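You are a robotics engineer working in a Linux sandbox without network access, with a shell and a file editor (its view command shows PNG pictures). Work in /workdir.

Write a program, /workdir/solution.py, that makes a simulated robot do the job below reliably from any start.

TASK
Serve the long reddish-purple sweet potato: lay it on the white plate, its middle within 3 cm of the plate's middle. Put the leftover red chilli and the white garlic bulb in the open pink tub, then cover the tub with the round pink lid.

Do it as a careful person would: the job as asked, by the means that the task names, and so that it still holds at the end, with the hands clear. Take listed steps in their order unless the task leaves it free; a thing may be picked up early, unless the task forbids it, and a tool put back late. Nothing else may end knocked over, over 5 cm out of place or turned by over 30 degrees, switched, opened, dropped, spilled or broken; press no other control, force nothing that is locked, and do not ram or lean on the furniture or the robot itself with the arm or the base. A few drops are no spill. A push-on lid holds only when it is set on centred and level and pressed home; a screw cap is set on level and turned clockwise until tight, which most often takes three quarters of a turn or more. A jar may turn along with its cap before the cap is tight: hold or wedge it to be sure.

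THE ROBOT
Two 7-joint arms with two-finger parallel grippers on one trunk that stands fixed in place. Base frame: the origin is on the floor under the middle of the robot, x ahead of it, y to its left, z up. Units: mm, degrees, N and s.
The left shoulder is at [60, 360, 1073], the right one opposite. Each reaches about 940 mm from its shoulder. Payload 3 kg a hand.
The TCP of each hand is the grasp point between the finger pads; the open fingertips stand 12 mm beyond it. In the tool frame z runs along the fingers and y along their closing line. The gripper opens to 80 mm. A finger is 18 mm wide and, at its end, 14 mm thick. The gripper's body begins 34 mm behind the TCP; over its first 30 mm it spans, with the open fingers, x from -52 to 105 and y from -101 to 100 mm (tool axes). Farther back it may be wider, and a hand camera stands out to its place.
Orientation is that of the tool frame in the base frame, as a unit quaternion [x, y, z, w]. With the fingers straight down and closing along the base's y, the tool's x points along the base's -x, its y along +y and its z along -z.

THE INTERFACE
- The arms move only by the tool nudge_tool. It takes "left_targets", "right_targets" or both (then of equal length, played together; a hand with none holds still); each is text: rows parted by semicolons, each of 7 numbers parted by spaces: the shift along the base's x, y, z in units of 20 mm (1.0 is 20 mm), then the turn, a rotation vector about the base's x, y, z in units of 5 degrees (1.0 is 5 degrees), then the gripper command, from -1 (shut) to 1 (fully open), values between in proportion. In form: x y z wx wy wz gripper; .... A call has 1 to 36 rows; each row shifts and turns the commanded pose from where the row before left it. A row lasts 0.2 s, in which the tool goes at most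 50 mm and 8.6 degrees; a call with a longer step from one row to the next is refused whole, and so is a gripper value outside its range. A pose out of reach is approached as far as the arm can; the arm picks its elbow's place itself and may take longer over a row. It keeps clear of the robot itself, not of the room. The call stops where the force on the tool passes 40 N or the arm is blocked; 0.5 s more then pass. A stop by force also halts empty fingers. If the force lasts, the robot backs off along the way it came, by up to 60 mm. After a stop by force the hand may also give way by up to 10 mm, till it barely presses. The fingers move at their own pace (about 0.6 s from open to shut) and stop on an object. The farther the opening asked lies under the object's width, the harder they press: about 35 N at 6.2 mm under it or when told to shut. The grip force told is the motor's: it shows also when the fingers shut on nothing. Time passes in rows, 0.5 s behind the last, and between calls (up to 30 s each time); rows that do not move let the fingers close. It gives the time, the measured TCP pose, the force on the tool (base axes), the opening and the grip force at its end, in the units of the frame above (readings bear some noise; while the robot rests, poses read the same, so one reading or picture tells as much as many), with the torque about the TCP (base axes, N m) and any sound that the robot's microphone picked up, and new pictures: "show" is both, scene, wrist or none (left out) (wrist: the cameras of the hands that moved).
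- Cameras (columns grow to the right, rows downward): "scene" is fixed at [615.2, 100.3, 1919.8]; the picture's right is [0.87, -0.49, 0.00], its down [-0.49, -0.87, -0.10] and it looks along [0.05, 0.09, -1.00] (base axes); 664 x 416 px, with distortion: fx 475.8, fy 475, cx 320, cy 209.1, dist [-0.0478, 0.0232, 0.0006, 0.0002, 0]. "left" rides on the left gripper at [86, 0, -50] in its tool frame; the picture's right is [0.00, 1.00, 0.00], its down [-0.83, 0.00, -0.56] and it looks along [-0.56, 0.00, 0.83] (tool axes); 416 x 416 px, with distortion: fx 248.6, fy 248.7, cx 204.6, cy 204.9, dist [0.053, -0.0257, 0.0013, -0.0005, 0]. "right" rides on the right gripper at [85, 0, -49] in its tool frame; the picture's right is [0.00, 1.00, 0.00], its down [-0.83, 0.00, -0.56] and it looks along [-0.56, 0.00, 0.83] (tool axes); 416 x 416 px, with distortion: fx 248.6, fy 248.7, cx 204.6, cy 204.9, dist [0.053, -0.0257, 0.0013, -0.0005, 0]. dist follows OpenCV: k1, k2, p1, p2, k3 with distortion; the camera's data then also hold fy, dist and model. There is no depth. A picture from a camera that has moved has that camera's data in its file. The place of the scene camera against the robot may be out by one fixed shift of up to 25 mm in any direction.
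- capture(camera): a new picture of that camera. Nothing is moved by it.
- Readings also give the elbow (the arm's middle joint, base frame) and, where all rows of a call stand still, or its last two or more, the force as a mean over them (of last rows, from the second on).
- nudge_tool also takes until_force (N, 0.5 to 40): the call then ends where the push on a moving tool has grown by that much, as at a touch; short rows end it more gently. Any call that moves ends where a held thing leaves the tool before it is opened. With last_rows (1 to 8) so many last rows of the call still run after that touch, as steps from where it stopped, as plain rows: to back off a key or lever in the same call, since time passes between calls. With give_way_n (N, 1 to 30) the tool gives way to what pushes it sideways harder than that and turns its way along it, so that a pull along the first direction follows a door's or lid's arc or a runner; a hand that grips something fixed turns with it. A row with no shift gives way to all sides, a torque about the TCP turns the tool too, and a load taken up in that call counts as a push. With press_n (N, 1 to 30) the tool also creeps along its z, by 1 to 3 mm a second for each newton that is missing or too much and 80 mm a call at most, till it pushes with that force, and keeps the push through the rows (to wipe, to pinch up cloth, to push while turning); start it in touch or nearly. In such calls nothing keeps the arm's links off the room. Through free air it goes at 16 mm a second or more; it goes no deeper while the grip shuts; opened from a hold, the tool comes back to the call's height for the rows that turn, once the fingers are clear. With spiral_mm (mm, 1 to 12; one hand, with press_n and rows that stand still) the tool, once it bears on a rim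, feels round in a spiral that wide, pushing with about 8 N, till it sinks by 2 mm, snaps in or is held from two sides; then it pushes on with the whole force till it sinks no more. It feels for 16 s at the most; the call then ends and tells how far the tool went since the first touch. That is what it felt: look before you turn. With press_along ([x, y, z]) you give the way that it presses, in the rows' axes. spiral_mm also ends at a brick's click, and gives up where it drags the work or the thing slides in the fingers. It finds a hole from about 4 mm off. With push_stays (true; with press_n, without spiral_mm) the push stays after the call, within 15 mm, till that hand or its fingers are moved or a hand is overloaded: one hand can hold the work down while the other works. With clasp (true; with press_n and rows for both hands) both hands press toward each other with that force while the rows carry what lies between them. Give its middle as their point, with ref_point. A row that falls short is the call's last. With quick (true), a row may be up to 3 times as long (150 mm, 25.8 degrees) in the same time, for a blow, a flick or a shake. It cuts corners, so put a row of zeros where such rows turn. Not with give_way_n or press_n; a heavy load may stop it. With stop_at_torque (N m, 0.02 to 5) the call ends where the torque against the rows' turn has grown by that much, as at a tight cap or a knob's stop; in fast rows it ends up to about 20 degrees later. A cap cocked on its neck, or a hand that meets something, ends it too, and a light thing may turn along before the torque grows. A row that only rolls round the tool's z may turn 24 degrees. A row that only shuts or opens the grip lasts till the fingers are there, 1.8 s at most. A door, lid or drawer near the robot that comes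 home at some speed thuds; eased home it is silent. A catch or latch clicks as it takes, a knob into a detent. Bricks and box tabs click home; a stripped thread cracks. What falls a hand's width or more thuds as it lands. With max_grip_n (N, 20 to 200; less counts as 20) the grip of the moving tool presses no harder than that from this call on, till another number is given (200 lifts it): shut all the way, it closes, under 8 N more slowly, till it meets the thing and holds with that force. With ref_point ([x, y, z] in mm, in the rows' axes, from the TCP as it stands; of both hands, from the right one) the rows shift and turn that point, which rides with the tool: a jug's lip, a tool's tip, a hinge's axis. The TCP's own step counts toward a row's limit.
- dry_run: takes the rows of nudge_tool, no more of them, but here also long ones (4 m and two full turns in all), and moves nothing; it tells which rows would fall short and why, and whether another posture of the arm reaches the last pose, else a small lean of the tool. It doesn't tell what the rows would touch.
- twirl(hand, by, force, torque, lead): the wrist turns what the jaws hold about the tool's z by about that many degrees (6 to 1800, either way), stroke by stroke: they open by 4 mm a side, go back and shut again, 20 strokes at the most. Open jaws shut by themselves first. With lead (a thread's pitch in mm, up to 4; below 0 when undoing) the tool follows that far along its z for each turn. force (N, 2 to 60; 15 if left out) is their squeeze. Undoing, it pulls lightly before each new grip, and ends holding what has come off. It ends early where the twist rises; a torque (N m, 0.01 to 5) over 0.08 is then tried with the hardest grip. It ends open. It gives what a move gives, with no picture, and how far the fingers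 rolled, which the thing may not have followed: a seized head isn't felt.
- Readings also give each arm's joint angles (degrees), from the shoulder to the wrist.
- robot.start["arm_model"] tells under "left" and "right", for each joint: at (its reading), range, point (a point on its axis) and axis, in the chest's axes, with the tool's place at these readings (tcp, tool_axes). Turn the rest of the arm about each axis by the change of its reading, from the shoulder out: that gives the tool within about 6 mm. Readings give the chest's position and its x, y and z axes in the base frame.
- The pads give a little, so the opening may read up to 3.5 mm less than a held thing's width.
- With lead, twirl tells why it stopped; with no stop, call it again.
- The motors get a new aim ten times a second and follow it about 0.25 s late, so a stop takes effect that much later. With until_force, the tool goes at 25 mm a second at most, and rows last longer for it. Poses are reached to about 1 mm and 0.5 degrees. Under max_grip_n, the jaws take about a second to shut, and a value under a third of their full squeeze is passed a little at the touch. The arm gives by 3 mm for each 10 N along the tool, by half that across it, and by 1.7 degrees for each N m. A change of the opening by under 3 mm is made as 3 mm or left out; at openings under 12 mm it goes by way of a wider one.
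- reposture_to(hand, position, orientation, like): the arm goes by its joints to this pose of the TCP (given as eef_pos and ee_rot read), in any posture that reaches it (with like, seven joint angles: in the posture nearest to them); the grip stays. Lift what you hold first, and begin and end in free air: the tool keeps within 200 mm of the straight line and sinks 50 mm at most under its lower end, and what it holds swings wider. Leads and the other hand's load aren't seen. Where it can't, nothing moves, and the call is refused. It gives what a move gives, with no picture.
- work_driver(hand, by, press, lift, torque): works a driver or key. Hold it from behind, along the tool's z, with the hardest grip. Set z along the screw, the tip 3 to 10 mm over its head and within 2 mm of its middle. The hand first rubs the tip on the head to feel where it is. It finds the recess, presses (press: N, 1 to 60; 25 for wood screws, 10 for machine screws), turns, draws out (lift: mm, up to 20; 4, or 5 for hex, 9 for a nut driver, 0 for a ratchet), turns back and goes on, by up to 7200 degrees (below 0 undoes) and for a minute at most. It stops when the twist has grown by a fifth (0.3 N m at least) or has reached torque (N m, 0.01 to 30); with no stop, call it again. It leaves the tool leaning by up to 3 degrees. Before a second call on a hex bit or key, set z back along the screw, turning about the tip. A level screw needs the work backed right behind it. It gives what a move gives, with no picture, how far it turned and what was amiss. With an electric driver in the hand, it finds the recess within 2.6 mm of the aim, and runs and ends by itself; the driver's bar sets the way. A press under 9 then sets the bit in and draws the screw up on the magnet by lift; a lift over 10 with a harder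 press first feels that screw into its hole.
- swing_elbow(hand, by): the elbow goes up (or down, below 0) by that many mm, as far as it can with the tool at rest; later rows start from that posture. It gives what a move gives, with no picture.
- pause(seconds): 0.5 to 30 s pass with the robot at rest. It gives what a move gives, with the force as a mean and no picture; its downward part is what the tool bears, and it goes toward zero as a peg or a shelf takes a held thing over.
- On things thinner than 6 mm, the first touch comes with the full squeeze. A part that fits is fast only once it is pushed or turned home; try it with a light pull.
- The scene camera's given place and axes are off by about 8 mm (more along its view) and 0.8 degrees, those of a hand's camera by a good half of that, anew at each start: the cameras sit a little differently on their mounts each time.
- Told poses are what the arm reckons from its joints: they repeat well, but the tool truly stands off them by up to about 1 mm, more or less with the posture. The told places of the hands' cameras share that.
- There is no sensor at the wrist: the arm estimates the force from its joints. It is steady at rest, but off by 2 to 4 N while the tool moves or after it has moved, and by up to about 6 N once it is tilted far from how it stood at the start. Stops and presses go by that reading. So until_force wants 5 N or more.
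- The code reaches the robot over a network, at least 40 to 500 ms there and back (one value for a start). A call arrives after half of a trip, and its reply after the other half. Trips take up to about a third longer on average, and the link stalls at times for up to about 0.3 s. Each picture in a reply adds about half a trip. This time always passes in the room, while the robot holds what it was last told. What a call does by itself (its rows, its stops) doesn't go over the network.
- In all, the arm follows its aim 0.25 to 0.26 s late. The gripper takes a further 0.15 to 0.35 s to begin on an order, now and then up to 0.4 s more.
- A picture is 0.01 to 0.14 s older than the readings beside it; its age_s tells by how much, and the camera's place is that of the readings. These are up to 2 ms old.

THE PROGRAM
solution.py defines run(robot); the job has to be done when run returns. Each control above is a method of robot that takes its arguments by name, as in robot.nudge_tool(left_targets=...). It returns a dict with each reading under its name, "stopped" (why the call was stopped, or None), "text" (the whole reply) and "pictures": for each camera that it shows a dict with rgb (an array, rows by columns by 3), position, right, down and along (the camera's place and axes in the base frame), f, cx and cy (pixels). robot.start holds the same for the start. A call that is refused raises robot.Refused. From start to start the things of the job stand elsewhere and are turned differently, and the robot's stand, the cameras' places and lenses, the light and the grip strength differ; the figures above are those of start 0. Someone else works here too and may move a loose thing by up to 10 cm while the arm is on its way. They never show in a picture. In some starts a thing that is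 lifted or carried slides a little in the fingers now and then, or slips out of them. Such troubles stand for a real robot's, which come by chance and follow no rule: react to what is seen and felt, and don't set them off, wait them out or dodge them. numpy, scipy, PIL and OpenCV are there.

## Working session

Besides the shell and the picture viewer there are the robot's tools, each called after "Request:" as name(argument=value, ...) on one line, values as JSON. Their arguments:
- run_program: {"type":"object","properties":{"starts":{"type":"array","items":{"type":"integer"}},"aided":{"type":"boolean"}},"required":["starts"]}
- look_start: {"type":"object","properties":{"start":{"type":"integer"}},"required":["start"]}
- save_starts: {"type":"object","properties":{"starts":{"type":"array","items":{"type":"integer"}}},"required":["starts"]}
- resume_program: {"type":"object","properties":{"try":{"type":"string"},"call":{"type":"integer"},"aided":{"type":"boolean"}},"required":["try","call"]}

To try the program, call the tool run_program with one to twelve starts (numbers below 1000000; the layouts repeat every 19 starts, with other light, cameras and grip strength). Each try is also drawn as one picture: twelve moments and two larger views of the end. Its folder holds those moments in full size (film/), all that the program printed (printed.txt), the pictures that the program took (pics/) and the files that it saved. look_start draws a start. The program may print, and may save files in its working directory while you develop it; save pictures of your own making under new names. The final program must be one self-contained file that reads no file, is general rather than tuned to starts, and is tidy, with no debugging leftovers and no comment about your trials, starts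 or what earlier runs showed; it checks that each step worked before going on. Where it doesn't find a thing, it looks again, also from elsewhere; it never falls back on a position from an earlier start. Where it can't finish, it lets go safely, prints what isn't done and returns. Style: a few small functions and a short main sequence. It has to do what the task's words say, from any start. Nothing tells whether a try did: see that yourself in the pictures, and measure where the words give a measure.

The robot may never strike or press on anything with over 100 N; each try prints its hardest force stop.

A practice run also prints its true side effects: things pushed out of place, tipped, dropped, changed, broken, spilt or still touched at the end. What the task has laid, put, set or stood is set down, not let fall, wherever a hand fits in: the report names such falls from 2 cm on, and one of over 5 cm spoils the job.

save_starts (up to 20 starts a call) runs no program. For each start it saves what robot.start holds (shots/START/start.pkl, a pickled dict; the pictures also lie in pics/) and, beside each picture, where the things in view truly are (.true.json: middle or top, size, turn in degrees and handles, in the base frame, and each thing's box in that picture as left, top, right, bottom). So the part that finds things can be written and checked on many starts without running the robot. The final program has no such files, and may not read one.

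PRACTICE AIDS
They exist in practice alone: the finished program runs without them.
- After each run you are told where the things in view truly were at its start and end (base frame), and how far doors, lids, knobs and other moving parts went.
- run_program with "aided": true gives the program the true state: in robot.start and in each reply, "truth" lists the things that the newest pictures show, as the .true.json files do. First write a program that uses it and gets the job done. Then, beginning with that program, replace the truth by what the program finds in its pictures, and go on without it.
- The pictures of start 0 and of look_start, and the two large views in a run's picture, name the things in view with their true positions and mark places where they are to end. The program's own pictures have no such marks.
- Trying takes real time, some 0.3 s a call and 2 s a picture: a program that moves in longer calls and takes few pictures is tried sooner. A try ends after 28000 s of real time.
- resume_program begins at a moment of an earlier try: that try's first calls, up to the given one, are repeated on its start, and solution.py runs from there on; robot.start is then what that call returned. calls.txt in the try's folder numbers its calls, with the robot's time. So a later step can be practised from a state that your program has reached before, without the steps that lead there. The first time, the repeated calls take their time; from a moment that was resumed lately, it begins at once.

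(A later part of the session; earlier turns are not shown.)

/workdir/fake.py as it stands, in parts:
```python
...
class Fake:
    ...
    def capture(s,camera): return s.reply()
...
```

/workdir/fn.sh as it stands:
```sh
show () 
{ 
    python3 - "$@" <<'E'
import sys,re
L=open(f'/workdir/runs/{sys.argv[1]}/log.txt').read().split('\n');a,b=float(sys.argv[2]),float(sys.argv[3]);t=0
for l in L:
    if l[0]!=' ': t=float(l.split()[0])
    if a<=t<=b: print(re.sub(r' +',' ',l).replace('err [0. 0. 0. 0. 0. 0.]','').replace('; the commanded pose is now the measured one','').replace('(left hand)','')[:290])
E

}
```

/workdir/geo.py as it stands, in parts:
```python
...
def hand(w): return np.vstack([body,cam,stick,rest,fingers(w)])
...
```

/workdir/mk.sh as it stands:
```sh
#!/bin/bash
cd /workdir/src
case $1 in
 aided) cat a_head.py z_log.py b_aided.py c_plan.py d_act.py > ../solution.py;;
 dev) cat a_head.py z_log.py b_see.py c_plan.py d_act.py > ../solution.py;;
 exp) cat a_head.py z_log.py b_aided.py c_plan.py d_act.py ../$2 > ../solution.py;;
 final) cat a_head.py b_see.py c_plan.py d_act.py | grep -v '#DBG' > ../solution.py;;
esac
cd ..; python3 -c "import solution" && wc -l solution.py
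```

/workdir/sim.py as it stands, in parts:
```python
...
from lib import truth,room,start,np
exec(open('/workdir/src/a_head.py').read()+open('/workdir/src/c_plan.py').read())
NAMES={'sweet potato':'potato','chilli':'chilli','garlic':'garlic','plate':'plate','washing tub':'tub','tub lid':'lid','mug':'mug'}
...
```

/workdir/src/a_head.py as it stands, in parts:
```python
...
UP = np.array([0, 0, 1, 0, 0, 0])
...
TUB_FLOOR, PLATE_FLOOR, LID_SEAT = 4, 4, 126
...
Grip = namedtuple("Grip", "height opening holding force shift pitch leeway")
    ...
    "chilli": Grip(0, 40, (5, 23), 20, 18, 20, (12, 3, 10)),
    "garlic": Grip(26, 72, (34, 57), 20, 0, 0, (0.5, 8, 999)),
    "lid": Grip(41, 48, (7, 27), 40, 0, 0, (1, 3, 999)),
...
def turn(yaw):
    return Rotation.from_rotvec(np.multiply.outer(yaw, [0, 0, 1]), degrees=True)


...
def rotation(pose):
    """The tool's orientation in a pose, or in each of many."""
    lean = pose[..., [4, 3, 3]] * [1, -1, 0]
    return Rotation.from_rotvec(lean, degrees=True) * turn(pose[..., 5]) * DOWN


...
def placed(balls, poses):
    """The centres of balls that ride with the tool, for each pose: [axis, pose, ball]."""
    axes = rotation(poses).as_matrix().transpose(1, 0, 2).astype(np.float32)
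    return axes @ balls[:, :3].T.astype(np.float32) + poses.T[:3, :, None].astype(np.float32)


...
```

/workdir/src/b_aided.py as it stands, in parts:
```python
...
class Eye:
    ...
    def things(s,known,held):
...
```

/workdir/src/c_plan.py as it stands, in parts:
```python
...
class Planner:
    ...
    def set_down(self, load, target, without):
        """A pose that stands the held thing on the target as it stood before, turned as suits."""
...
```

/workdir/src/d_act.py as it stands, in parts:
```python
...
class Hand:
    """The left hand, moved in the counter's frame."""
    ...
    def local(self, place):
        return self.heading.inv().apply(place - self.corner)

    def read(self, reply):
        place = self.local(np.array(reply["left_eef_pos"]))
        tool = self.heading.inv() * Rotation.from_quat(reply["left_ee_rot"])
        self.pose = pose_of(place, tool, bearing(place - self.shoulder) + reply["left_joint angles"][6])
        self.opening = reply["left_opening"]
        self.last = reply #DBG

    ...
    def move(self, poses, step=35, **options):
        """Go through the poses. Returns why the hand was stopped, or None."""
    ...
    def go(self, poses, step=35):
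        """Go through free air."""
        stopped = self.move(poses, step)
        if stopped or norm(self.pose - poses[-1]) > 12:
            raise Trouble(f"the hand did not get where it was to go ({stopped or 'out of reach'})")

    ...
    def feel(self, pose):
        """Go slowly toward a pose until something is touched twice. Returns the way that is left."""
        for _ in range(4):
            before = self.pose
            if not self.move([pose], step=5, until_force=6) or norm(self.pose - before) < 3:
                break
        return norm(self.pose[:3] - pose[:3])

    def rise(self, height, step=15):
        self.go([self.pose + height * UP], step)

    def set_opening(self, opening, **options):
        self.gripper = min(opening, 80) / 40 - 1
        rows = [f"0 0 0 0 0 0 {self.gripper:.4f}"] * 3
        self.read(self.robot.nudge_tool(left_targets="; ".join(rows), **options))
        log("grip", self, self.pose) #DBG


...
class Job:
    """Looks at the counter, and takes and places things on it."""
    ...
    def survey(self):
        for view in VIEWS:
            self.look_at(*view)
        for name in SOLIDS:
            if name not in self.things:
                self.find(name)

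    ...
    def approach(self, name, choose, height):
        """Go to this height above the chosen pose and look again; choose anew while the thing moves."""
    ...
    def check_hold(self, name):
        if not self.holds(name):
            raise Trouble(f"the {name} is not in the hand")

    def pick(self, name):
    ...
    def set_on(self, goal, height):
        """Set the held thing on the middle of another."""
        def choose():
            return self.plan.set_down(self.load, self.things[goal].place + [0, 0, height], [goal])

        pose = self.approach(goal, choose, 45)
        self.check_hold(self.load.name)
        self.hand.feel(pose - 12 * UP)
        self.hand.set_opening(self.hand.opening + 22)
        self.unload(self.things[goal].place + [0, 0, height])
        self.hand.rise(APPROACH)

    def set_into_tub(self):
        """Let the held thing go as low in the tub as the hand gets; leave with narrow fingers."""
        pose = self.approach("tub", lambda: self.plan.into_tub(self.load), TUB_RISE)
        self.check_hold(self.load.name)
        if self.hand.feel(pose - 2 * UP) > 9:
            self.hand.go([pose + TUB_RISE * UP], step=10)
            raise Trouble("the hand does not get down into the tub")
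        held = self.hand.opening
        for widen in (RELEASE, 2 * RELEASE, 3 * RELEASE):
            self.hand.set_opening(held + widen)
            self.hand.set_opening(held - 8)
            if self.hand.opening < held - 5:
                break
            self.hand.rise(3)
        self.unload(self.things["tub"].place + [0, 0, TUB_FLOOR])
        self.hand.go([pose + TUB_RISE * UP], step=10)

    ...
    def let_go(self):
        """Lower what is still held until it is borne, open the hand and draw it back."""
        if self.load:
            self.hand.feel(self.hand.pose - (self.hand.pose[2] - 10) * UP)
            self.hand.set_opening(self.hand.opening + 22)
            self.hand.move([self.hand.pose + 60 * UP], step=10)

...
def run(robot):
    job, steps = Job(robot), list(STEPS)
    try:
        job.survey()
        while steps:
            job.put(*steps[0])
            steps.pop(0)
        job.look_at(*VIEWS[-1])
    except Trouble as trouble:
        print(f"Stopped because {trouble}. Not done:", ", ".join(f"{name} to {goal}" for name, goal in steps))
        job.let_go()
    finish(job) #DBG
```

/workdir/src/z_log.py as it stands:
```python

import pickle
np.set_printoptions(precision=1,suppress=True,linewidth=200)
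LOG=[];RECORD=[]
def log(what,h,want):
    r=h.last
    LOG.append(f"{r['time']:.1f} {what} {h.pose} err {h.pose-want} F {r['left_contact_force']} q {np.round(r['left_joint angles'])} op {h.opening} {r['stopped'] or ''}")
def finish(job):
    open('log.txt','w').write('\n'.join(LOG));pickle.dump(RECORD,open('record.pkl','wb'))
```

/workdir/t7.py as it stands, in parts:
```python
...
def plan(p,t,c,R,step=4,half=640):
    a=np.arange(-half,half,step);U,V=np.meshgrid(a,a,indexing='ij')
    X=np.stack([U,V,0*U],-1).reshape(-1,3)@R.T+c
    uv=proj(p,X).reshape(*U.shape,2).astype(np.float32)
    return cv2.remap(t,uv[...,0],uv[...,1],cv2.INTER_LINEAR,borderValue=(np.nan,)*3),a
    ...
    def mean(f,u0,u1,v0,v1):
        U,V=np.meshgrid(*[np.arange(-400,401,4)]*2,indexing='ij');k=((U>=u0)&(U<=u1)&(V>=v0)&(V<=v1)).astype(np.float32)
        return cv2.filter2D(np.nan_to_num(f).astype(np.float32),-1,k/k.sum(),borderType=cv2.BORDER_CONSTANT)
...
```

View /workdir/runs/011_start11/film.png

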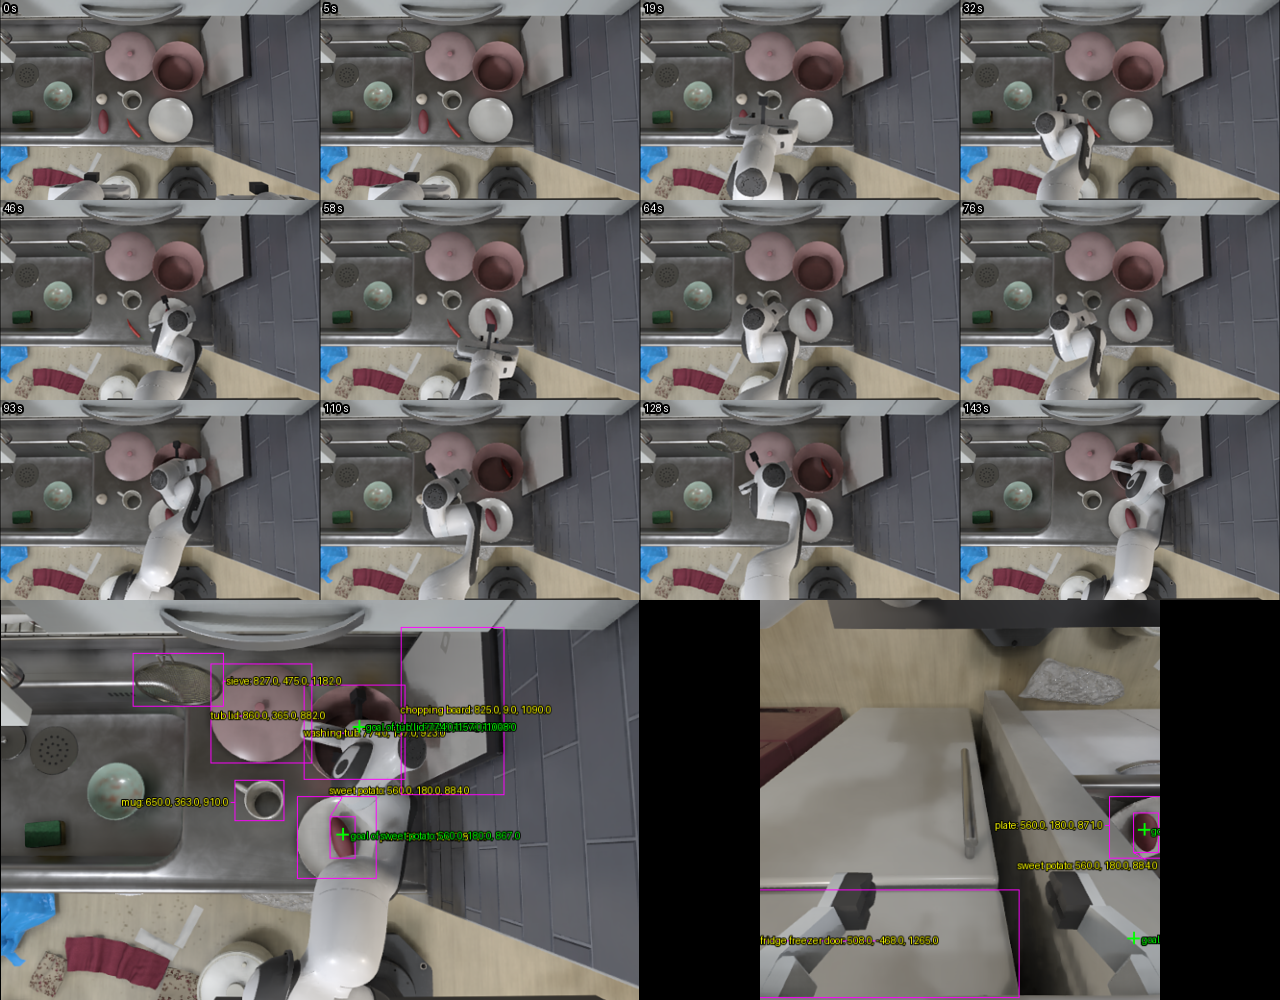

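```bash
cd /workdir && cat > e2.py <<'E'

def run(robot):
    if 'arm_model' not in robot.start: print('no model')
    global park_right_arm
    park_right_arm=lambda r:None
    h=Hand(robot,turn(0),np.array([443,-4,860.]))
    def rel(tag):
        r=robot.capture(camera='left')
        for t in r['truth']:
            if t['name']=='garlic':
                p=h.local(np.array(t['centre']));print(tag,'t %.1f'%h.last['time'],h.pose,'rel',rotation(h.pose).inv().apply(p-h.pose[:3]),'tilt',t.get('tilt'),t.get('yaw'),t['size'],'op',h.opening,h.last['left_grasp_force'])
    p=h.pose.copy();p[2]=16
    h.feel(p);rel('down');h.set_opening(0,max_grip_n=20);rel('shut')
    h.rise(20,8);rel('up')
    a=h.pose.copy()
    for k in range(3):
        for d in ([0,0,120,0,0,0],[30,-100,130,10,-10,-20],[60,-200,130,20,-25,-50],[30,-100,130,10,-10,-20],[0,0,120,0,0,0]):
            s=h.move([a+d],25);rel(s or '')
            if h.opening<20:return
E
./mk.sh exp e2.py
```

```text
653 solution.py
```

Request:
resume_program(try="011_start11", call=63, aided=true)

```text
start 11: the program ran to its end; ended at 154 s after 36 calls; force stops 0; side effects: veg is still touched; chilli was let fall 3 cm into its place; picture: runs/012_start11/film.png
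truly, at the start (base frame, mm): sweet potato middle [552.0, 482.0, 880.0], turned 1.0 degrees; plate middle [560.0, 180.0, 871.0], turned -90.0 degrees; chilli middle [521.0, 350.0, 867.0], turned 39.0 degrees; washing tub middle [780.0, 155.0, 923.0], turned -90.0 degrees; garlic middle [655.0, 495.0, 882.0], turned -22.0 degrees; tub lid middle [860.0, 365.0, 882.0], turned -90.0 degrees
truly, at the end (base frame, mm): sweet potato middle [560.0, 180.0, 884.0], turned 20.0 degrees; plate middle [560.0, 180.0, 871.0], turned -90.0 degrees; chilli middle [798.0, 111.0, 871.0], turned 28.0 degrees; washing tub middle [774.0, 156.0, 923.0], turned -91.0 degrees; garlic middle [655.0, 496.0, 1020.0], turned -23.0 degrees; tub lid middle [860.0, 365.0, 882.0], turned -90.0 degrees; mug middle [650.0, 363.0, 910.0], turned 60.0 degrees; sieve middle [827.0, 475.0, 1182.0], turned -90.0 degrees; fridge freezer door middle [508.0, -468.0, 1265.0], turned to 0.0 degrees (shut 0.0, open 112.0); soup bowl middle [690.0, 750.0, 714.0], turned -64.0 degrees; paper cup stack middle [895.0, 677.0, 1318.0], turned -137.0 degrees
truly, parts that move: fridge freezer door turns from 0 (shut) to 112 (open) degrees: 0 at the start, 0 to 0 on the way, 0 at the end; right sink door turns from 0 (shut) to 95 (open) degrees: 0 at the start, 0 to 0 on the way, 0 at the end; corner cupboard door turns from 0 (shut) to 95 (open) degrees: 0 at the start, 0 to 0 on the way, 0 at the end
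down t 119.3 [ 211.9  498.5   16.2    1.1    1.5 -117.6] rel [ 0.7 -0.1 -5.8] tilt 14 -22.0 [52.0, 50.0, 46.0] op 79.7 0.1
shut t 122.4 [ 211.9  498.5   16.3    1.1    1.5 -117.6] rel [ 0.2 -1.  -5.7] tilt 14 -22.0 [52.0, 50.0, 46.0] op 49.7 17.8
up t 124.0 [ 212.5  498.5   35.8    1.1    1.6 -117.6] rel [ 0.4 -0.7 -5.2] tilt 14 -22.0 [52.0, 50.0, 46.0] op 49.7 18.1
 t 126.0 [ 211.9  498.9  156.6    1.1    1.6 -117.6] rel [ 0.7 -1.3 -5.4] tilt 14 -22.0 [52.0, 50.0, 46.0] op 49.7 18.2
 t 128.1 [ 242.7  398.6  165.4   11.3   -8.2 -137.9] rel [ 0.6 -1.5 -6.1] tilt 26 -43.0 [52.0, 50.0, 46.0] op 49.7 18.5
 t 130.1 [ 272.5  298.4  165.7   20.8  -23.7 -167.1] rel [ 0.7 -1.4 -5.6] tilt 41 -78.0 [52.0, 50.0, 46.0] op 49.7 18.2
 t 132.1 [ 242.1  399.   166.8   11.2   -8.4 -137.9] rel [ 0.7 -1.2 -4.6] tilt 27 -43.0 [52.0, 50.0, 46.0] op 49.7 18.1
 t 134.3 [ 212.8  498.4  154.8    0.8    1.7 -117.7] rel [ 0.3 -1.  -4.2] tilt 16 -23.0 [52.0, 50.0, 46.0] op 49.4 16.6
 t 135.5 [ 213.   498.2  155.9    0.9    1.4 -117.4] rel [ 0.4 -1.2 -4.1] tilt 16 -23.0 [52.0, 50.0, 46.0] op 49.2 19.9
 t 137.6 [ 242.   398.1  166.2   11.    -8.6 -137.5] rel [ 1.4 -1.8 -4.3] tilt 29 -43.0 [52.0, 50.0, 46.0] op 49.2 19.6
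 t 140.0 [ 273.3  298.7  165.3   21.3  -23.4 -167.7] rel [ 0.4 -1.8 -4. ] tilt 43 -81.0 [52.0, 50.0, 46.0] op 49.2 19.7
 t 142.2 [ 242.3  398.8  166.2   11.    -8.3 -137.5] rel [ 1.4 -0.9 -4.1] tilt 29 -43.0 [52.0, 50.0, 46.0] op 49.2 19.6
 t 144.2 [ 212.   497.5  155.6    1.2    1.5 -117.5] rel [ 1.  -1.6 -4.4] tilt 16 -23.0 [52.0, 50.0, 46.0] op 49.2 19.5
 t 145.5 [ 213.1  498.7  155.4    1.2    1.5 -117.5] rel [ 0.8 -1.5 -4.6] tilt 16 -23.0 [52.0, 50.0, 46.0] op 49.2 19.5
 t 147.6 [ 242.4  398.5  166.2   10.9   -8.2 -137.6] rel [ 0.8 -1.8 -4.3] tilt 29 -43.0 [52.0, 50.0, 46.0] op 49.2 19.9
 t 149.9 [ 272.9  298.8  165.4   20.7  -23.5 -167.4] rel [ 0.9 -1.3 -4.6] tilt 43 -81.0 [52.0, 50.0, 46.0] op 49.2 20.2
 t 151.9 [ 241.7  398.   166.1   11.3   -8.5 -138.2] rel [ 1.  -1.  -4.2] tilt 29 -44.0 [52.0, 50.0, 46.0] op 49.2 19.3
 t 153.9 [ 213.3  498.9  155.6    1.     1.8 -117.4] rel [ 0.5 -1.7 -4.4] tilt 16 -23.0 [52.0, 50.0, 46.0] op 49.2 20.1
```

```bash
cd /workdir && sed -i 's/p\[2\]=16/p[2]=23/; s/,h.pose,.rel./,h.pose[:3],"rel"/; s/,t.get(.yaw.),t\[.size.\]//' e2.py && ./mk.sh exp e2.py
```

```text
653 solution.py
```

Request:
resume_program(try="011_start11", call=63, aided=true)

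```text
start 11: the program ran to its end; ended at 155 s after 36 calls; force stops 0; side effects: veg is still touched; chilli was let fall 3 cm into its place; picture: runs/013_start11/film.png
truly, at the start (base frame, mm): sweet potato middle [552.0, 482.0, 880.0], turned 1.0 degrees; plate middle [560.0, 180.0, 871.0], turned -90.0 degrees; chilli middle [521.0, 350.0, 867.0], turned 39.0 degrees; washing tub middle [780.0, 155.0, 923.0], turned -90.0 degrees; garlic middle [655.0, 495.0, 882.0], turned -22.0 degrees; tub lid middle [860.0, 365.0, 882.0], turned -90.0 degrees
truly, at the end (base frame, mm): sweet potato middle [560.0, 180.0, 884.0], turned 20.0 degrees; plate middle [560.0, 180.0, 871.0], turned -90.0 degrees; chilli middle [798.0, 111.0, 871.0], turned 28.0 degrees; washing tub middle [774.0, 156.0, 923.0], turned -91.0 degrees; garlic middle [653.0, 496.0, 1020.0], turned -23.0 degrees; tub lid middle [860.0, 365.0, 882.0], turned -90.0 degrees; mug middle [650.0, 363.0, 910.0], turned 60.0 degrees; sieve middle [827.0, 475.0, 1182.0], turned -90.0 degrees; fridge freezer door middle [508.0, -468.0, 1265.0], turned to 0.0 degrees (shut 0.0, open 112.0); soup bowl middle [690.0, 750.0, 714.0], turned -64.0 degrees; paper cup stack middle [895.0, 677.0, 1318.0], turned -137.0 degrees
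truly, parts that move: fridge freezer door turns from 0 (shut) to 112 (open) degrees: 0 at the start, 0 to 0 on the way, 0 at the end
down t 118.9 [211.9 498.3  22.9] rel [ 0.6 -0.2  0.9] tilt 14 op 79.7 0.1
shut t 122.0 [211.9 498.8  23. ] rel [-0.3 -0.9  1. ] tilt 14 op 49.2 19.1
up t 123.5 [211.6 498.6  42.4] rel [ 0.  -0.7  1.4] tilt 14 op 49.2 19.4
 t 125.6 [211.7 498.6 162.2] rel [ 0.  -0.8  0.2] tilt 17 op 49.0 17.7
 t 128.1 [241.7 399.1 172.9] rel [ 0.7 -1.1  2.7] tilt 33 op 48.0 19.4
 t 130.1 [272.8 297.8 172. ] rel [ 0.4 -1.4  2.9] tilt 47 op 48.0 19.1
 t 132.2 [240.7 399.8 172.9] rel [ 0.2 -0.7  2.8] tilt 34 op 48.0 18.9
 t 134.2 [212.1 498.5 163. ] rel [-0.2 -1.2  3. ] tilt 21 op 48.0 18.8
 t 135.4 [211.4 498.2 161.2] rel [-0.  -1.6  2.2] tilt 20 op 48.0 19.0
 t 137.5 [241.8 398.8 172.6] rel [ 0.9 -1.4  2.4] tilt 35 op 47.5 17.3
 t 139.7 [271.8 298.7 172.9] rel [ 0.4 -1.4  2.8] tilt 49 op 47.5 17.8
 t 142.2 [241.6 398.7 172.6] rel [ 1.1 -1.3  2.4] tilt 35 op 47.5 17.8
 t 144.2 [211.7 498.6 162.4] rel [ 0.8 -1.3  2.4] tilt 22 op 47.5 18.0
 t 145.5 [211.7 498.4 162. ] rel [ 0.2 -0.9  2. ] tilt 22 op 47.5 17.4
 t 147.5 [242.2 398.1 173.3] rel [ 0.3 -1.6  3. ] tilt 35 op 47.5 17.1
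 t 149.6 [271.2 299.1 171.4] rel [ 0.4 -1.8  2. ] tilt 48 op 47.5 17.4
 t 151.8 [241.6 398.6 172.9] rel [ 1.1 -2.8  2.3] tilt 44 op 45.4 17.3
 t 154.6 [212.  497.6 162.2] rel [ 1.1 -2.9  2.2] tilt 30 op 45.4 16.6
```

```bash
cd /workdir && sed -i 's/max_grip_n=20/max_grip_n=45/' e2.py && ./mk.sh exp e2.py
```

```text
653 solution.py
```

Request:
resume_program(try="011_start11", call=63, aided=true)

```text
start 11: the program ran to its end; ended at 153 s after 36 calls; force stops 0; side effects: veg is still touched; chilli was let fall 3 cm into its place; picture: runs/014_start11/film.png
truly, at the start (base frame, mm): sweet potato middle [552.0, 482.0, 880.0], turned 1.0 degrees; plate middle [560.0, 180.0, 871.0], turned -90.0 degrees; chilli middle [521.0, 350.0, 867.0], turned 39.0 degrees; washing tub middle [780.0, 155.0, 923.0], turned -90.0 degrees; garlic middle [655.0, 495.0, 882.0], turned -22.0 degrees; tub lid middle [860.0, 365.0, 882.0], turned -90.0 degrees
truly, at the end (base frame, mm): sweet potato middle [560.0, 180.0, 884.0], turned 20.0 degrees; plate middle [560.0, 180.0, 871.0], turned -90.0 degrees; chilli middle [798.0, 111.0, 871.0], turned 28.0 degrees; washing tub middle [774.0, 156.0, 923.0], turned -91.0 degrees; garlic middle [655.0, 496.0, 1019.0], turned -24.0 degrees; tub lid middle [860.0, 365.0, 882.0], turned -90.0 degrees; mug middle [650.0, 363.0, 910.0], turned 60.0 degrees; sieve middle [827.0, 475.0, 1182.0], turned -90.0 degrees; fridge freezer door middle [508.0, -468.0, 1265.0], turned to 0.0 degrees (shut 0.0, open 112.0); soup bowl middle [690.0, 750.0, 714.0], turned -64.0 degrees; paper cup stack middle [895.0, 677.0, 1318.0], turned -137.0 degrees
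truly, parts that move: fridge freezer door turns from 0 (shut) to 112 (open) degrees: 0 at the start, 0 to 0 on the way, 0 at the end
down t 118.9 [211.9 498.3  22.9] rel [ 0.6 -0.2  0.9] tilt 14 op 79.7 0.1
shut t 121.0 [212.1 499.   22.8] rel [ 0.8 -0.6  0.8] tilt 14 op 49.0 39.7
up t 122.6 [211.8 498.7  42.5] rel [ 0.7 -1.3  1.5] tilt 14 op 49.0 39.5
 t 124.6 [211.8 498.5 162.9] rel [ 0.9 -1.4  0.9] tilt 14 op 49.0 39.9
 t 126.6 [242.2 398.7 172.1] rel [ 0.7 -1.3  0.8] tilt 27 op 49.0 39.8
 t 128.8 [271.  298.7 172.7] rel [ 0.6 -0.9  1.7] tilt 40 op 49.0 39.7
 t 131.0 [241.8 399.  172.4] rel [ 0.8 -0.9  1.3] tilt 27 op 49.0 39.7
 t 133.1 [211.9 498.7 162.6] rel [-0.2 -1.   1.6] tilt 14 op 49.0 39.0
 t 134.3 [211.9 498.3 163.1] rel [ 0.2 -1.1  1.1] tilt 14 op 49.0 39.1
 t 136.4 [242.  398.5 172.1] rel [ 0.3 -0.6  1. ] tilt 27 op 49.0 40.1
 t 138.3 [272.3 299.3 172.6] rel [ 0.4 -1.3  1.3] tilt 41 op 49.0 40.1
 t 140.6 [241.1 398.5 172.8] rel [ 0.2 -0.6  0.7] tilt 27 op 49.0 40.3
 t 142.6 [212.2 498.3 162.5] rel [ 0.9 -1.9  1.5] tilt 17 op 48.5 38.2
 t 143.8 [212.1 498.4 162.3] rel [-0.  -1.3  1.3] tilt 17 op 48.5 38.1
 t 145.9 [241.3 399.1 172. ] rel [ 0.3 -1.1  0.8] tilt 30 op 48.5 37.9
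 t 147.9 [272.1 298.6 173.4] rel [ 0.3 -1.3  2.2] tilt 46 op 47.8 35.2
 t 150.1 [240.6 399.  172.5] rel [ 0.9 -1.1  2.4] tilt 34 op 47.8 35.1
 t 152.1 [211.3 498.5 161.8] rel [ 1.1 -1.   2.8] tilt 20 op 47.8 35.0
```

```bash
cd /workdir && python3 - <<'E'
p='src/a_head.py';s=open(p).read()
s=s.replace('"garlic": Grip(26, 72, (34, 57), 20,','"garlic": Grip(21, 72, (34, 57), 30,')
open(p,'w').write(s)
p='src/d_act.py';s=open(p).read()
s=s.replace("""        held = self.hand.opening
""","""        self.check_hold(self.load.name)
        note_release(self, pose) #DBG
        held = self.hand.opening
""")
s=s.replace("""        job.let_go()
    finish(job) #DBG""","""        job.let_go()
    finally: finish(job) #DBG""")
s=s.replace("self.gripper = min(opening, 80) / 40 - 1","self.gripper = np.clip(opening / 40 - 1, -1, 1)")
open(p,'w').write(s)
p='src/z_log.py';s=open(p).read()
s+='''def note_release(job,pose):
    h=job.hand;L=job.load;z=placed(L.balls,h.pose[None])[2,0]-L.balls[:,3]
    r=h.robot.capture(camera='left');c=[(h.local(np.array(t['centre']))[2].round(),t.get('tilt')) for t in r.get('truth',[]) if t['name']==L.name and 'centre' in t]
    print('REL',L.name,(h.pose-np.r_[job.things['tub'].place,0,0,0]).round(),'short %.1f low %.0f mean %.0f'%(h.pose[2]-pose[2],z.min()-4,z.mean()-4),c)
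'''
open(p,'w').write(s)
E
./mk.sh aided
```

```text
640 solution.py
```

Request:
run_program(starts=[1,2,3,4,12,13], aided=true)

```text
start 1: the program ran to its end; ended at 190 s after 103 calls; force stops 0; side effects: chilli was let fall 5 cm into its place; garlic was let fall 3 cm into its place; picture: runs/015_start1/film.png
truly, at the start (base frame, mm): sweet potato middle [636.0, 387.0, 880.0], turned 1.0 degrees; plate middle [660.0, 80.0, 871.0], turned -90.0 degrees; chilli middle [589.0, 257.0, 867.0], turned 63.0 degrees; washing tub middle [880.0, 55.0, 923.0], turned -90.0 degrees; garlic middle [783.0, 396.0, 882.0], turned -133.0 degrees; tub lid middle [960.0, 265.0, 882.0], turned -90.0 degrees
truly, at the end (base frame, mm): sweet potato middle [660.0, 81.0, 884.0], turned 22.0 degrees; plate middle [660.0, 80.0, 871.0], turned -90.0 degrees; washing tub middle [878.0, 60.0, 923.0], turned -89.0 degrees; tub lid middle [878.0, 60.0, 1008.0], turned -104.0 degrees; sieve middle [928.0, 375.0, 1182.0], turned -90.0 degrees; mug middle [750.0, 263.0, 910.0], turned 60.0 degrees; chopping board middle [925.0, -91.0, 1090.0], turned 180.0 degrees
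truly, parts that move: right sink door turns from 0 (shut) to 95 (open) degrees: 0 at the start, 0 to 0 on the way, 0 at the end; corner cupboard door turns from 0 (shut) to 95 (open) degrees: 0 at the start, 0 to 0 on the way, 0 at the end
REL chilli [  22.  -48.   73.   33.  -34. -183.] short 0.5 low 25 mean 49 [(np.float64(59.0), 51)]
   SEEN chilli [356.  115.    3.5] was [337. 159.   4.] tilt 0
REL garlic [  11.  -51.   70.   28.  -33. -181.] short 2.5 low 44 mean 44 [(np.float64(71.0), 30)]
   SEEN garlic [336. 100.  16.] was [336. 161.   4.] tilt 48

start 2: the program ran to its end; ended at 231 s after 126 calls; force stops 0; side effects: chilli was let fall 4 cm into its place; garlic was let fall 4 cm into its place; picture: runs/015_start2/film.png
truly, at the start (base frame, mm): sweet potato middle [685.0, 401.0, 880.0], turned 1.0 degrees; plate middle [660.0, 80.0, 871.0], turned -90.0 degrees; chilli middle [593.0, 244.0, 867.0], turned 5.0 degrees; washing tub middle [880.0, 55.0, 923.0], turned -90.0 degrees; garlic middle [825.0, 403.0, 882.0], turned 1.0 degrees; tub lid middle [960.0, 265.0, 882.0], turned -90.0 degrees
truly, at the end (base frame, mm): sweet potato middle [661.0, 80.0, 884.0], turned 22.0 degrees; plate middle [660.0, 80.0, 871.0], turned -90.0 degrees; washing tub middle [876.0, 57.0, 923.0], turned -89.0 degrees; tub lid middle [876.0, 52.0, 1008.0], turned -116.0 degrees; sieve middle [927.0, 375.0, 1182.0], turned -90.0 degrees; mug middle [750.0, 263.0, 910.0], turned 60.0 degrees; chopping board middle [925.0, -91.0, 1090.0], turned 180.0 degrees
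truly, parts that move: right sink door turns from 0 (shut) to 95 (open) degrees: 0 at the start, 0 to 0 on the way, 0 at the end; corner cupboard door turns from 0 (shut) to 95 (open) degrees: 0 at the start, 0 to 0 on the way, 0 at the end
REL chilli [  29.  -44.   77.   38.  -31. -183.] short 1.4 low 18 mean 49 [(np.float64(58.0), 60)]
   SEEN chilli [360.  110.    5.5] was [337. 159.   4.] tilt 90
REL garlic [   9.  -50.   70.   27.  -33. -182.] short 1.9 low 44 mean 44 [(np.float64(69.0), 56)]
   SEEN chilli [367.  111.    5.5] was [360.  110.    5.5] tilt 90
   SEEN garlic [315. 108.   3.] was [335. 160.   4.] tilt 16
Trying again: the lid is not in the hand.
   SEEN lid [382. 428.   0.] was [417. 369.   0.] tilt 0

start 3: the program ran to its end; ended at 189 s after 102 calls; force stops 0; side effects: chilli was let fall 5 cm into its place; garlic was let fall 4 cm into its place; picture: runs/015_start3/film.png
truly, at the start (base frame, mm): sweet potato middle [642.0, 400.0, 880.0], turned 1.0 degrees; plate middle [639.0, 69.0, 871.0], turned 96.0 degrees; chilli middle [610.0, 280.0, 867.0], turned 104.0 degrees; washing tub middle [880.0, 55.0, 923.0], turned -90.0 degrees; garlic middle [825.0, 403.0, 882.0], turned 1.0 degrees; tub lid middle [960.0, 265.0, 882.0], turned -90.0 degrees; mug middle [750.0, 263.0, 910.0], turned 60.0 degrees
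truly, at the end (base frame, mm): sweet potato middle [638.0, 69.0, 884.0], turned 1.0 degrees; plate middle [639.0, 69.0, 871.0], turned 96.0 degrees; washing tub middle [877.0, 55.0, 923.0], turned -88.0 degrees; tub lid middle [877.0, 55.0, 1008.0], turned -102.0 degrees; sieve middle [927.0, 375.0, 1182.0], turned -90.0 degrees; mug middle [750.0, 263.0, 910.0], turned 60.0 degrees; chopping board middle [925.0, -91.0, 1090.0], turned 180.0 degrees
truly, parts that move: right sink door turns from 0 (shut) to 95 (open) degrees: 0 at the start, 0 to 0 on the way, 0 at the end; corner cupboard door turns from 0 (shut) to 95 (open) degrees: 0 at the start, 0 to 0 on the way, 0 at the end
REL chilli [  30.  -45.   76.   38.  -31. -183.] short 1.6 low 18 mean 48 [(np.float64(60.0), 57)]
   SEEN chilli [370.  120.    5.5] was [337. 159.   4.] tilt 90
REL garlic [   8.  -51.   70.   27.  -33. -183.] short 2.4 low 45 mean 45 [(np.float64(70.0), 56)]
   SEEN garlic [328. 113.   3.] was [335. 159.   4.] tilt 14

start 4: the program ran to its end; ended at 208 s after 107 calls; force stops 0; side effects: chilli was let fall 3 cm into its place; garlic was let fall 4 cm into its place; picture: runs/015_start4/film.png
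truly, at the start (base frame, mm): sweet potato middle [585.0, 374.0, 880.0], turned 1.0 degrees; plate middle [560.0, 80.0, 871.0], turned -90.0 degrees; chilli middle [502.0, 288.0, 867.0], turned -90.0 degrees; washing tub middle [780.0, 55.0, 923.0], turned -90.0 degrees; garlic middle [724.0, 403.0, 882.0], turned 1.0 degrees; tub lid middle [860.0, 265.0, 882.0], turned -90.0 degrees; mug middle [650.0, 263.0, 910.0], turned 60.0 degrees; sieve middle [826.0, 375.0, 1182.0], turned -90.0 degrees
truly, at the end (base frame, mm): sweet potato middle [560.0, 80.0, 884.0], turned 17.0 degrees; plate middle [560.0, 80.0, 871.0], turned -90.0 degrees; washing tub middle [775.0, 58.0, 923.0], turned -90.0 degrees; tub lid middle [775.0, 49.0, 1008.0], turned -126.0 degrees; sieve middle [826.0, 375.0, 1182.0], turned -90.0 degrees; mug middle [650.0, 263.0, 910.0], turned 60.0 degrees; fridge freezer door middle [508.0, -568.0, 1265.0], turned to 0.0 degrees (shut 0.0, open 112.0); chopping board middle [825.0, -91.0, 1090.0], turned 180.0 degrees
truly, parts that move: right sink door turns from 0 (shut) to 95 (open) degrees: 0 at the start, 0 to 0 on the way, 0 at the end; corner cupboard door turns from 0 (shut) to 95 (open) degrees: 0 at the start, 0 to 0 on the way, 0 at the end; fridge freezer door turns from 0 (shut) to 112 (open) degrees: 0 at the start, 0 to 0 on the way, 0 at the end
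REL chilli [  26.  -47.   65.   26.  -32. -181.] short 0.8 low 14 mean 38 [(np.float64(49.0), 49)]
   SEEN chilli [351.  107.    3.5] was [337. 159.   4.] tilt 0
REL garlic [  12.   44.   59.   18.   26. -192.] short 0.4 low 35 mean 35 [(np.float64(61.0), 25)]
   SEEN garlic [352. 208.   3.] was [335. 159.   4.] tilt 14
   SEEN lid [332. 153. 126.] was [332. 163. 126.] tilt 0

start 12: the program ran to its end; ended at 217 s after 116 calls; force stops 0; side effects: chilli was let fall 3 cm into its place; garlic was let fall 3 cm into its place; picture: runs/015_start12/film.png
truly, at the start (base frame, mm): sweet potato middle [137.0, 693.0, 880.0], turned 46.0 degrees; plate middle [410.0, 523.0, 871.0], turned -45.0 degrees; chilli middle [215.0, 657.0, 867.0], turned 81.0 degrees; washing tub middle [583.0, 661.0, 923.0], turned -45.0 degrees; garlic middle [266.0, 823.0, 882.0], turned 134.0 degrees; tub lid middle [491.0, 866.0, 882.0], turned -45.0 degrees; fridge freezer door middle [832.0, 29.0, 1265.0], turned to 0.0 degrees (shut 0.0, open 112.0); sieve middle [390.0, 920.0, 1182.0], turned -45.0 degrees; paper cup stack middle [295.0, 1111.0, 1318.0], turned -92.0 degrees
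truly, at the end (base frame, mm): sweet potato middle [409.0, 523.0, 884.0], turned 46.0 degrees; plate middle [410.0, 523.0, 871.0], turned -45.0 degrees; washing tub middle [577.0, 664.0, 923.0], turned -45.0 degrees; tub lid middle [582.0, 660.0, 1008.0], turned -81.0 degrees; mug middle [344.0, 717.0, 910.0], turned 105.0 degrees; sieve middle [390.0, 920.0, 1182.0], turned -45.0 degrees; chopping board middle [718.0, 590.0, 1090.0], turned -135.0 degrees
truly, parts that move: fridge freezer door turns from 0 (shut) to 112 (open) degrees: 0 at the start, 0 to 0 on the way, 0 at the end; right sink door turns from 0 (shut) to 95 (open) degrees: 0 at the start, 0 to 0 on the way, 0 at the end; corner cupboard door turns from 0 (shut) to 95 (open) degrees: 0 at the start, 0 to 0 on the way, 0 at the end
REL chilli [  19.   46.   60.   22.   28. -186.] short -0.7 low 22 mean 39 [(np.float64(50.0), 36)]
   SEEN chilli [352.6 212.7   3.5] was [337. 159.   4.] tilt 0
   SEEN tub [337.  164.7   0. ] was [337. 159.   0.] tilt 0
REL garlic [  14.   46.   60.   19.   25. -202.] short 1.6 low 34 mean 34 [(np.float64(61.0), 38)]
   SEEN chilli [338.4 188.7   3.5] was [352.6 212.7   3.5] tilt 0
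   SEEN garlic [366.7 205.7   3. ] was [337.  164.7   4. ] tilt 15
   SEEN lid [335.6 159.  126. ] was [334.9 165.4 126. ] tilt 0

start 13: the program ran to its end; ended at 196 s after 110 calls; force stops 0; side effects: chilli was let fall 3 cm into its place; picture: runs/015_start13/film.png
truly, at the start (base frame, mm): sweet potato middle [575.0, 384.0, 880.0], turned 1.0 degrees; plate middle [610.0, 80.0, 871.0], turned -90.0 degrees; chilli middle [582.0, 260.0, 867.0], turned -71.0 degrees; washing tub middle [830.0, 55.0, 923.0], turned -90.0 degrees; garlic middle [723.0, 382.0, 882.0], turned 137.0 degrees; tub lid middle [910.0, 265.0, 882.0], turned -90.0 degrees; sieve middle [876.0, 375.0, 1182.0], turned -90.0 degrees
truly, at the end (base frame, mm): sweet potato middle [610.0, 80.0, 884.0], turned 22.0 degrees; plate middle [610.0, 80.0, 871.0], turned -90.0 degrees; washing tub middle [830.0, 57.0, 923.0], turned -89.0 degrees; tub lid middle [830.0, 55.0, 1008.0], turned -127.0 degrees; sieve middle [876.0, 375.0, 1182.0], turned -90.0 degrees; mug middle [700.0, 263.0, 910.0], turned 60.0 degrees; fridge freezer door middle [558.0, -568.0, 1265.0], turned to 0.0 degrees (shut 0.0, open 112.0); chopping board middle [875.0, -91.0, 1090.0], turned -180.0 degrees
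truly, parts that move: right sink door turns from 0 (shut) to 95 (open) degrees: 0 at the start, 0 to 0 on the way, 0 at the end; corner cupboard door turns from 0 (shut) to 95 (open) degrees: 0 at the start, 0 to 0 on the way, 0 at the end; fridge freezer door turns from 0 (shut) to 112 (open) degrees: 0 at the start, 0 to 0 on the way, 0 at the end
REL chilli [  27.  -47.   64.   26.  -32. -182.] short -0.4 low 6 mean 33 [(np.float64(45.0), 50)]
   SEEN chilli [353.  112.    3.5] was [337. 159.   4.] tilt 0
REL garlic [  10.  -48.   60.   18.  -29. -173.] short 0.1 low 35 mean 35 [(np.float64(61.0), 31)]
   SEEN chilli [346.  144.    3.5] was [353.  112.    3.5] tilt 0
   SEEN garlic [350. 113.   3.] was [336. 159.   4.] tilt 14
```

```bash
cd /workdir && . fn.sh; tail -22 runs/015_start4/log.txt | cut -c1-210 | tr -s ' '; echo; tail -9 runs/015_start12/log.txt | cut -c1-210| tr -s ' '; ls runs/015_start4/pics | tail -8; ls runs/015_start4/film
```

```text
167.1 move [416.4 368.4 110.9 25.4 19.6 35. ] err [-0.6 -0.6 -0.1 -0. -0.1 0.2] F [-1.2, 0.7, 0.8] q [ 42. 53. -46. 78. 15. 39. 42.] op 47.7 
168.6 swing [416. 369.1 111.3 25.5 19.6 34.9] err [-1. 0.1 0.3 0.1 -0. 0.1] F [0.0, 0.9, 2.0] q [ 28. 46. -25. 78. -11. 39. 56.] op 47.7 
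169.7 move [417.6 368.7 110.9 25.4 19.4 34.9] err [ 0.6 -0.3 -0.1 0. -0.2 0.1] F [-0.3, 0.6, 1.0] q [ 28. 46. -25. 77. -11. 39. 55.] op 47.7 
173.2 move [417.6 368.5 40.7 25.5 19.5 34.9] err [ 0.6 -0.5 -0.3 0.2 -0.2 0.1] F [-0.4, 0.4, 1.9] q [ 27. 52. -25. 78. -11. 33. 58.] op 47.7 
174.9 grip [417.5 368.4 40.7 25.2 19.6 34.9] err [0. 0. 0. 0. 0. 0.] F [-0.5, -0.9, 1.2] q [ 27. 52. -25. 78. -11. 33. 58.] op 22.5 
176.2 move [417.3 368.9 60.9 25.1 19.7 34.9] err [-0.2 0.5 0.2 -0.1 0.1 0. ] F [0.0, 1.0, -0.7] q [ 28. 50. -25. 78. -11. 35. 57.] op 22.5 
182.2 move [332.4 161.4 211.6 32.3 0.7 -1.6] err [ 0.3 -0.8 -0.1 0.3 -0.3 -0.4] F [-0.4, 0.5, 1.4] q [ 34. 29. -12. 89. -14. 34. 34.] op 22.5 
183.2 swing [332.2 161.4 211.8 32.3 0.6 -1.6] err [ 0.1 -0.8 0.1 0.3 -0.4 -0.4] F [-0.3, 0.1, 1.2] q [ 34. 28. -12. 90. -14. 34. 34.] op 22.5 
184.4 move [332.4 161.6 211.8 31.8 1.2 -1.1] err [ 0.3 -0.6 0.1 -0.1 0.2 0.1] F [0.7, 0.4, 1.1] q [ 34. 29. -12. 89. -14. 35. 34.] op 22.5 
187.5 move [332.1 162.7 165.3 31.8 1.2 -1.1] err [ 0. 0.5 10.6 -0.1 0.2 0.1] F [0.5, 1.3, 0.6] q [ 34. 31. -13. 92. -15. 30. 36.] op 22.5 stopped in row 12 (left hand): the force on the tool changed
188.7 move [332.1 162.6 165.2 31.9 1.2 -1.1] err [ 0. 0.4 10.5 0. 0.2 0.1] F [2.1, 1.8, 2.2] q [ 35. 31. -13. 92. -16. 30. 36.] op 22.5 stopped in row 3 (left hand): the force on the tool changed 
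190.4 grip [332. 162.9 165.3 31.9 0.8 -1. ] err [0. 0. 0. 0. 0. 0.] F [0.9, 1.2, 4.2] q [ 34. 31. -12. 92. -15. 29. 36.] op 44.5 
192.1 move [332.3 163.1 234. 31.9 1. -1.1] err [ 0.3 0.2 -1.3 0. 0.2 -0.1] F [1.1, -0.5, 0.2] q [ 34. 27. -12. 88. -14. 37. 33.] op 44.5 
196.6 move [264.4 170. 269.2 33.8 -2.9 -68.7] err [-0.1 0.9 0.5 -0. -0.2 -0.2] F [0.7, 1.5, 1.9] q [ 26. 13. -1. 105. -21. 32. -28.] op 44.5 
197.6 swing [264.4 169.5 269.2 33.7 -3. -68.4] err [-0.1 0.4 0.5 -0.1 -0.2 0.1] F [0.7, 0.9, 1.9] q [ 26. 13. -1. 104. -21. 32. -28.] op 44.5 
200.3 move [ 239.7 181.1 323.8 35.6 -6.7 -135.3] err [-0.1 -1.4 0.1 0. -0.3 -0.2] F [2.0, 0.7, 0.7] q [ 20. 5. 5. 109. -17. 32. -98.] op 44.5 
201.3 swing [ 239.6 181.2 323.6 35.6 -6.6 -135.1] err [-0.2 -1.3 -0.1 0.1 -0.2 0.1] F [2.0, 1.0, 1.0] q [ 20. 5. 5. 109. -17. 32. -98.] op 44.5 
203.8 move [ 231.5 193.1 375.6 37.2 -9.3 -191.3] err [-0.4 0.4 0.5 0.1 0.2 -0.2] F [0.7, 1.0, 0.2] q [ 18. 0. 7. 108. -12. 34. -159.] op 44.5 
204.7 swing [ 231.8 193.1 375.8 37.2 -9.4 -191.3] err [-0.1 0.4 0.7 0.1 0. -0.2] F [1.3, 0.9, 0.0] q [ 18. 0. 7. 108. -12. 34. -159.] op 44.5 
 SEEN lid [332. 153. 126.] was [332. 163. 126.] tilt 0
207.0 move [ 118.4 359.8 331.8 33.4 -7.1 -191.6] err [ 0. -0.4 -0.2 0.3 -0.1 -0.1] F [1.6, -0.7, 1.2] q [ 16. -26. -4. 140. -3. 32. -178.] op 44.5 
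207.9 swing [ 118.7 359.7 332.1 33.4 -7. -191.5] err [ 0.3 -0.5 0.1 0.3 0. 0. ] F [1.4, -0.1, 0.9] q [ 16. -26. -4. 139. -3. 32. -178.] op 44.5 

205.6 move [265.7 166.1 262.1 34. -1.2 -65.1] err [ 0.3 0.4 -0.2 0.1 -0.2 0.1] F [-0.7, 0.3, 1.8] q [-42. -18. 14. 142. -11. 23. -39.] op 44.6 
206.6 swing [265.9 165.8 262.1 34. -1.3 -64.9] err [ 0.5 0.2 -0.2 0. -0.3 0.4] F [-0.6, 0.8, 2.0] q [-42. -18. 14. 142. -11. 23. -39.] op 44.6 
209.0 move [ 238.6 170.2 318.1 36.1 -3. -126.3] err [ 0.1 -0.4 0.6 0.1 0.1 -0.6] F [0.0, 0.8, 0.2] q [-28. -26. 0. 142. -16. 29. -98.] op 44.6 
209.9 swing [ 238.7 170.2 317.9 36.1 -2.9 -126.1] err [ 0.1 -0.4 0.4 0.1 0.1 -0.4] F [-0.4, 0.4, 0.9] q [-28. -26. 0. 142. -15. 29. -97.] op 44.6 
212.3 move [ 232.8 183.7 372.6 37.9 -5.2 -184. ] err [ 0.2 0.1 0.8 -0.1 -0.1 -0.1] F [1.0, -0.4, 0.9] q [ -14. -31. -13. 139. -22. 36. -153.] op 44.6 
213.2 swing [ 232.7 184. 371.8 38. -5.2 -183.7] err [ 0.1 0.3 -0. 0.1 -0.1 0.2] F [0.8, -0.9, 0.4] q [ -15. -31. -13. 139. -22. 36. -153.] op 44.6 
 SEEN lid [335.6 159. 126. ] was [334.9 165.4 126. ] tilt 0
215.3 move [ 118. 332.7 326.7 33.4 1.3 -178.2] err [-0.5 -1. -0.8 -0.2 -0.5 -0.3] F [0.1, -0.8, 1.3] q [ -25. -59. -19. 158. -28. 48. -160.] op 44.6 
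216.4 swing [ 118.3 334. 327.9 33.3 1.5 -178.1] err [-0.3 0.3 0.4 -0.2 -0.3 -0.2] F [0.2, -0.4, 1.1] q [ -31. -58. -15. 158. -21. 46. -165.] op 44.6 
108_left.json
108_left.png
116_left.json
116_left.png
130_left.json
130_left.png
133_left.json
133_left.png
00_0s.png
01_12s.png
02_25s.png
03_45s.png
04_65s.png
05_79s.png
06_97s.png
07_112s.png
08_139s.png
09_167s.png
10_187s.png
11_208s.png
```

```bash
cd /workdir && grep -n "16[0-9]\.\|15[0-9]\." runs/015_start4/calls.txt | head; cat > e3.py <<'E'

def run(robot):
    global park_right_arm,find_counter
    park_right_arm=lambda r:None
    find_counter=lambda r:(turn(0),np.array([443,-104,860.]))
    job=Job(robot);h=job.hand
    def rel(tag):
        r=robot.capture(camera='left');o=''
        for t in r['truth']:
            if t['name'] in('tub lid','washing tub') and 'centre' in t:
                o+=f" {t['name']} {h.local(np.array(t['centre']))} tilt {t.get('tilt')} yaw {t.get('yaw')} {t['size']}"
        print(tag,h.pose,h.opening,o,h.last.get('sound'))
    job.survey()
    job.pick('lid');rel('picked')
    pose=job.approach('tub',lambda:job.plan.set_down(job.load,job.things['tub'].place+[0,0,LID_SEAT],['tub']),45);rel('above')
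    h.go([pose+8*UP],step=10);rel('near')
    h.feel(pose-12*UP);rel('touch')
    h.move([h.pose-8*UP],step=2,until_force=22);rel('press');print(h.last['text'][:700])
    h.set_opening(45);rel('open');h.rise(70);rel('up')
E
./mk.sh exp e3.py
```

```text
76:76 150.9 s swing_elbow
77:77 151.1 s capture
78:78 152.7 s nudge_tool
79:79 158.6 s nudge_tool
80:80 159.6 s swing_elbow
81:81 162.7 s nudge_tool
82:82 163.8 s swing_elbow
83:83 167.1 s nudge_tool
84:84 168.6 s swing_elbow
85:85 168.7 s capture
659 solution.py
```

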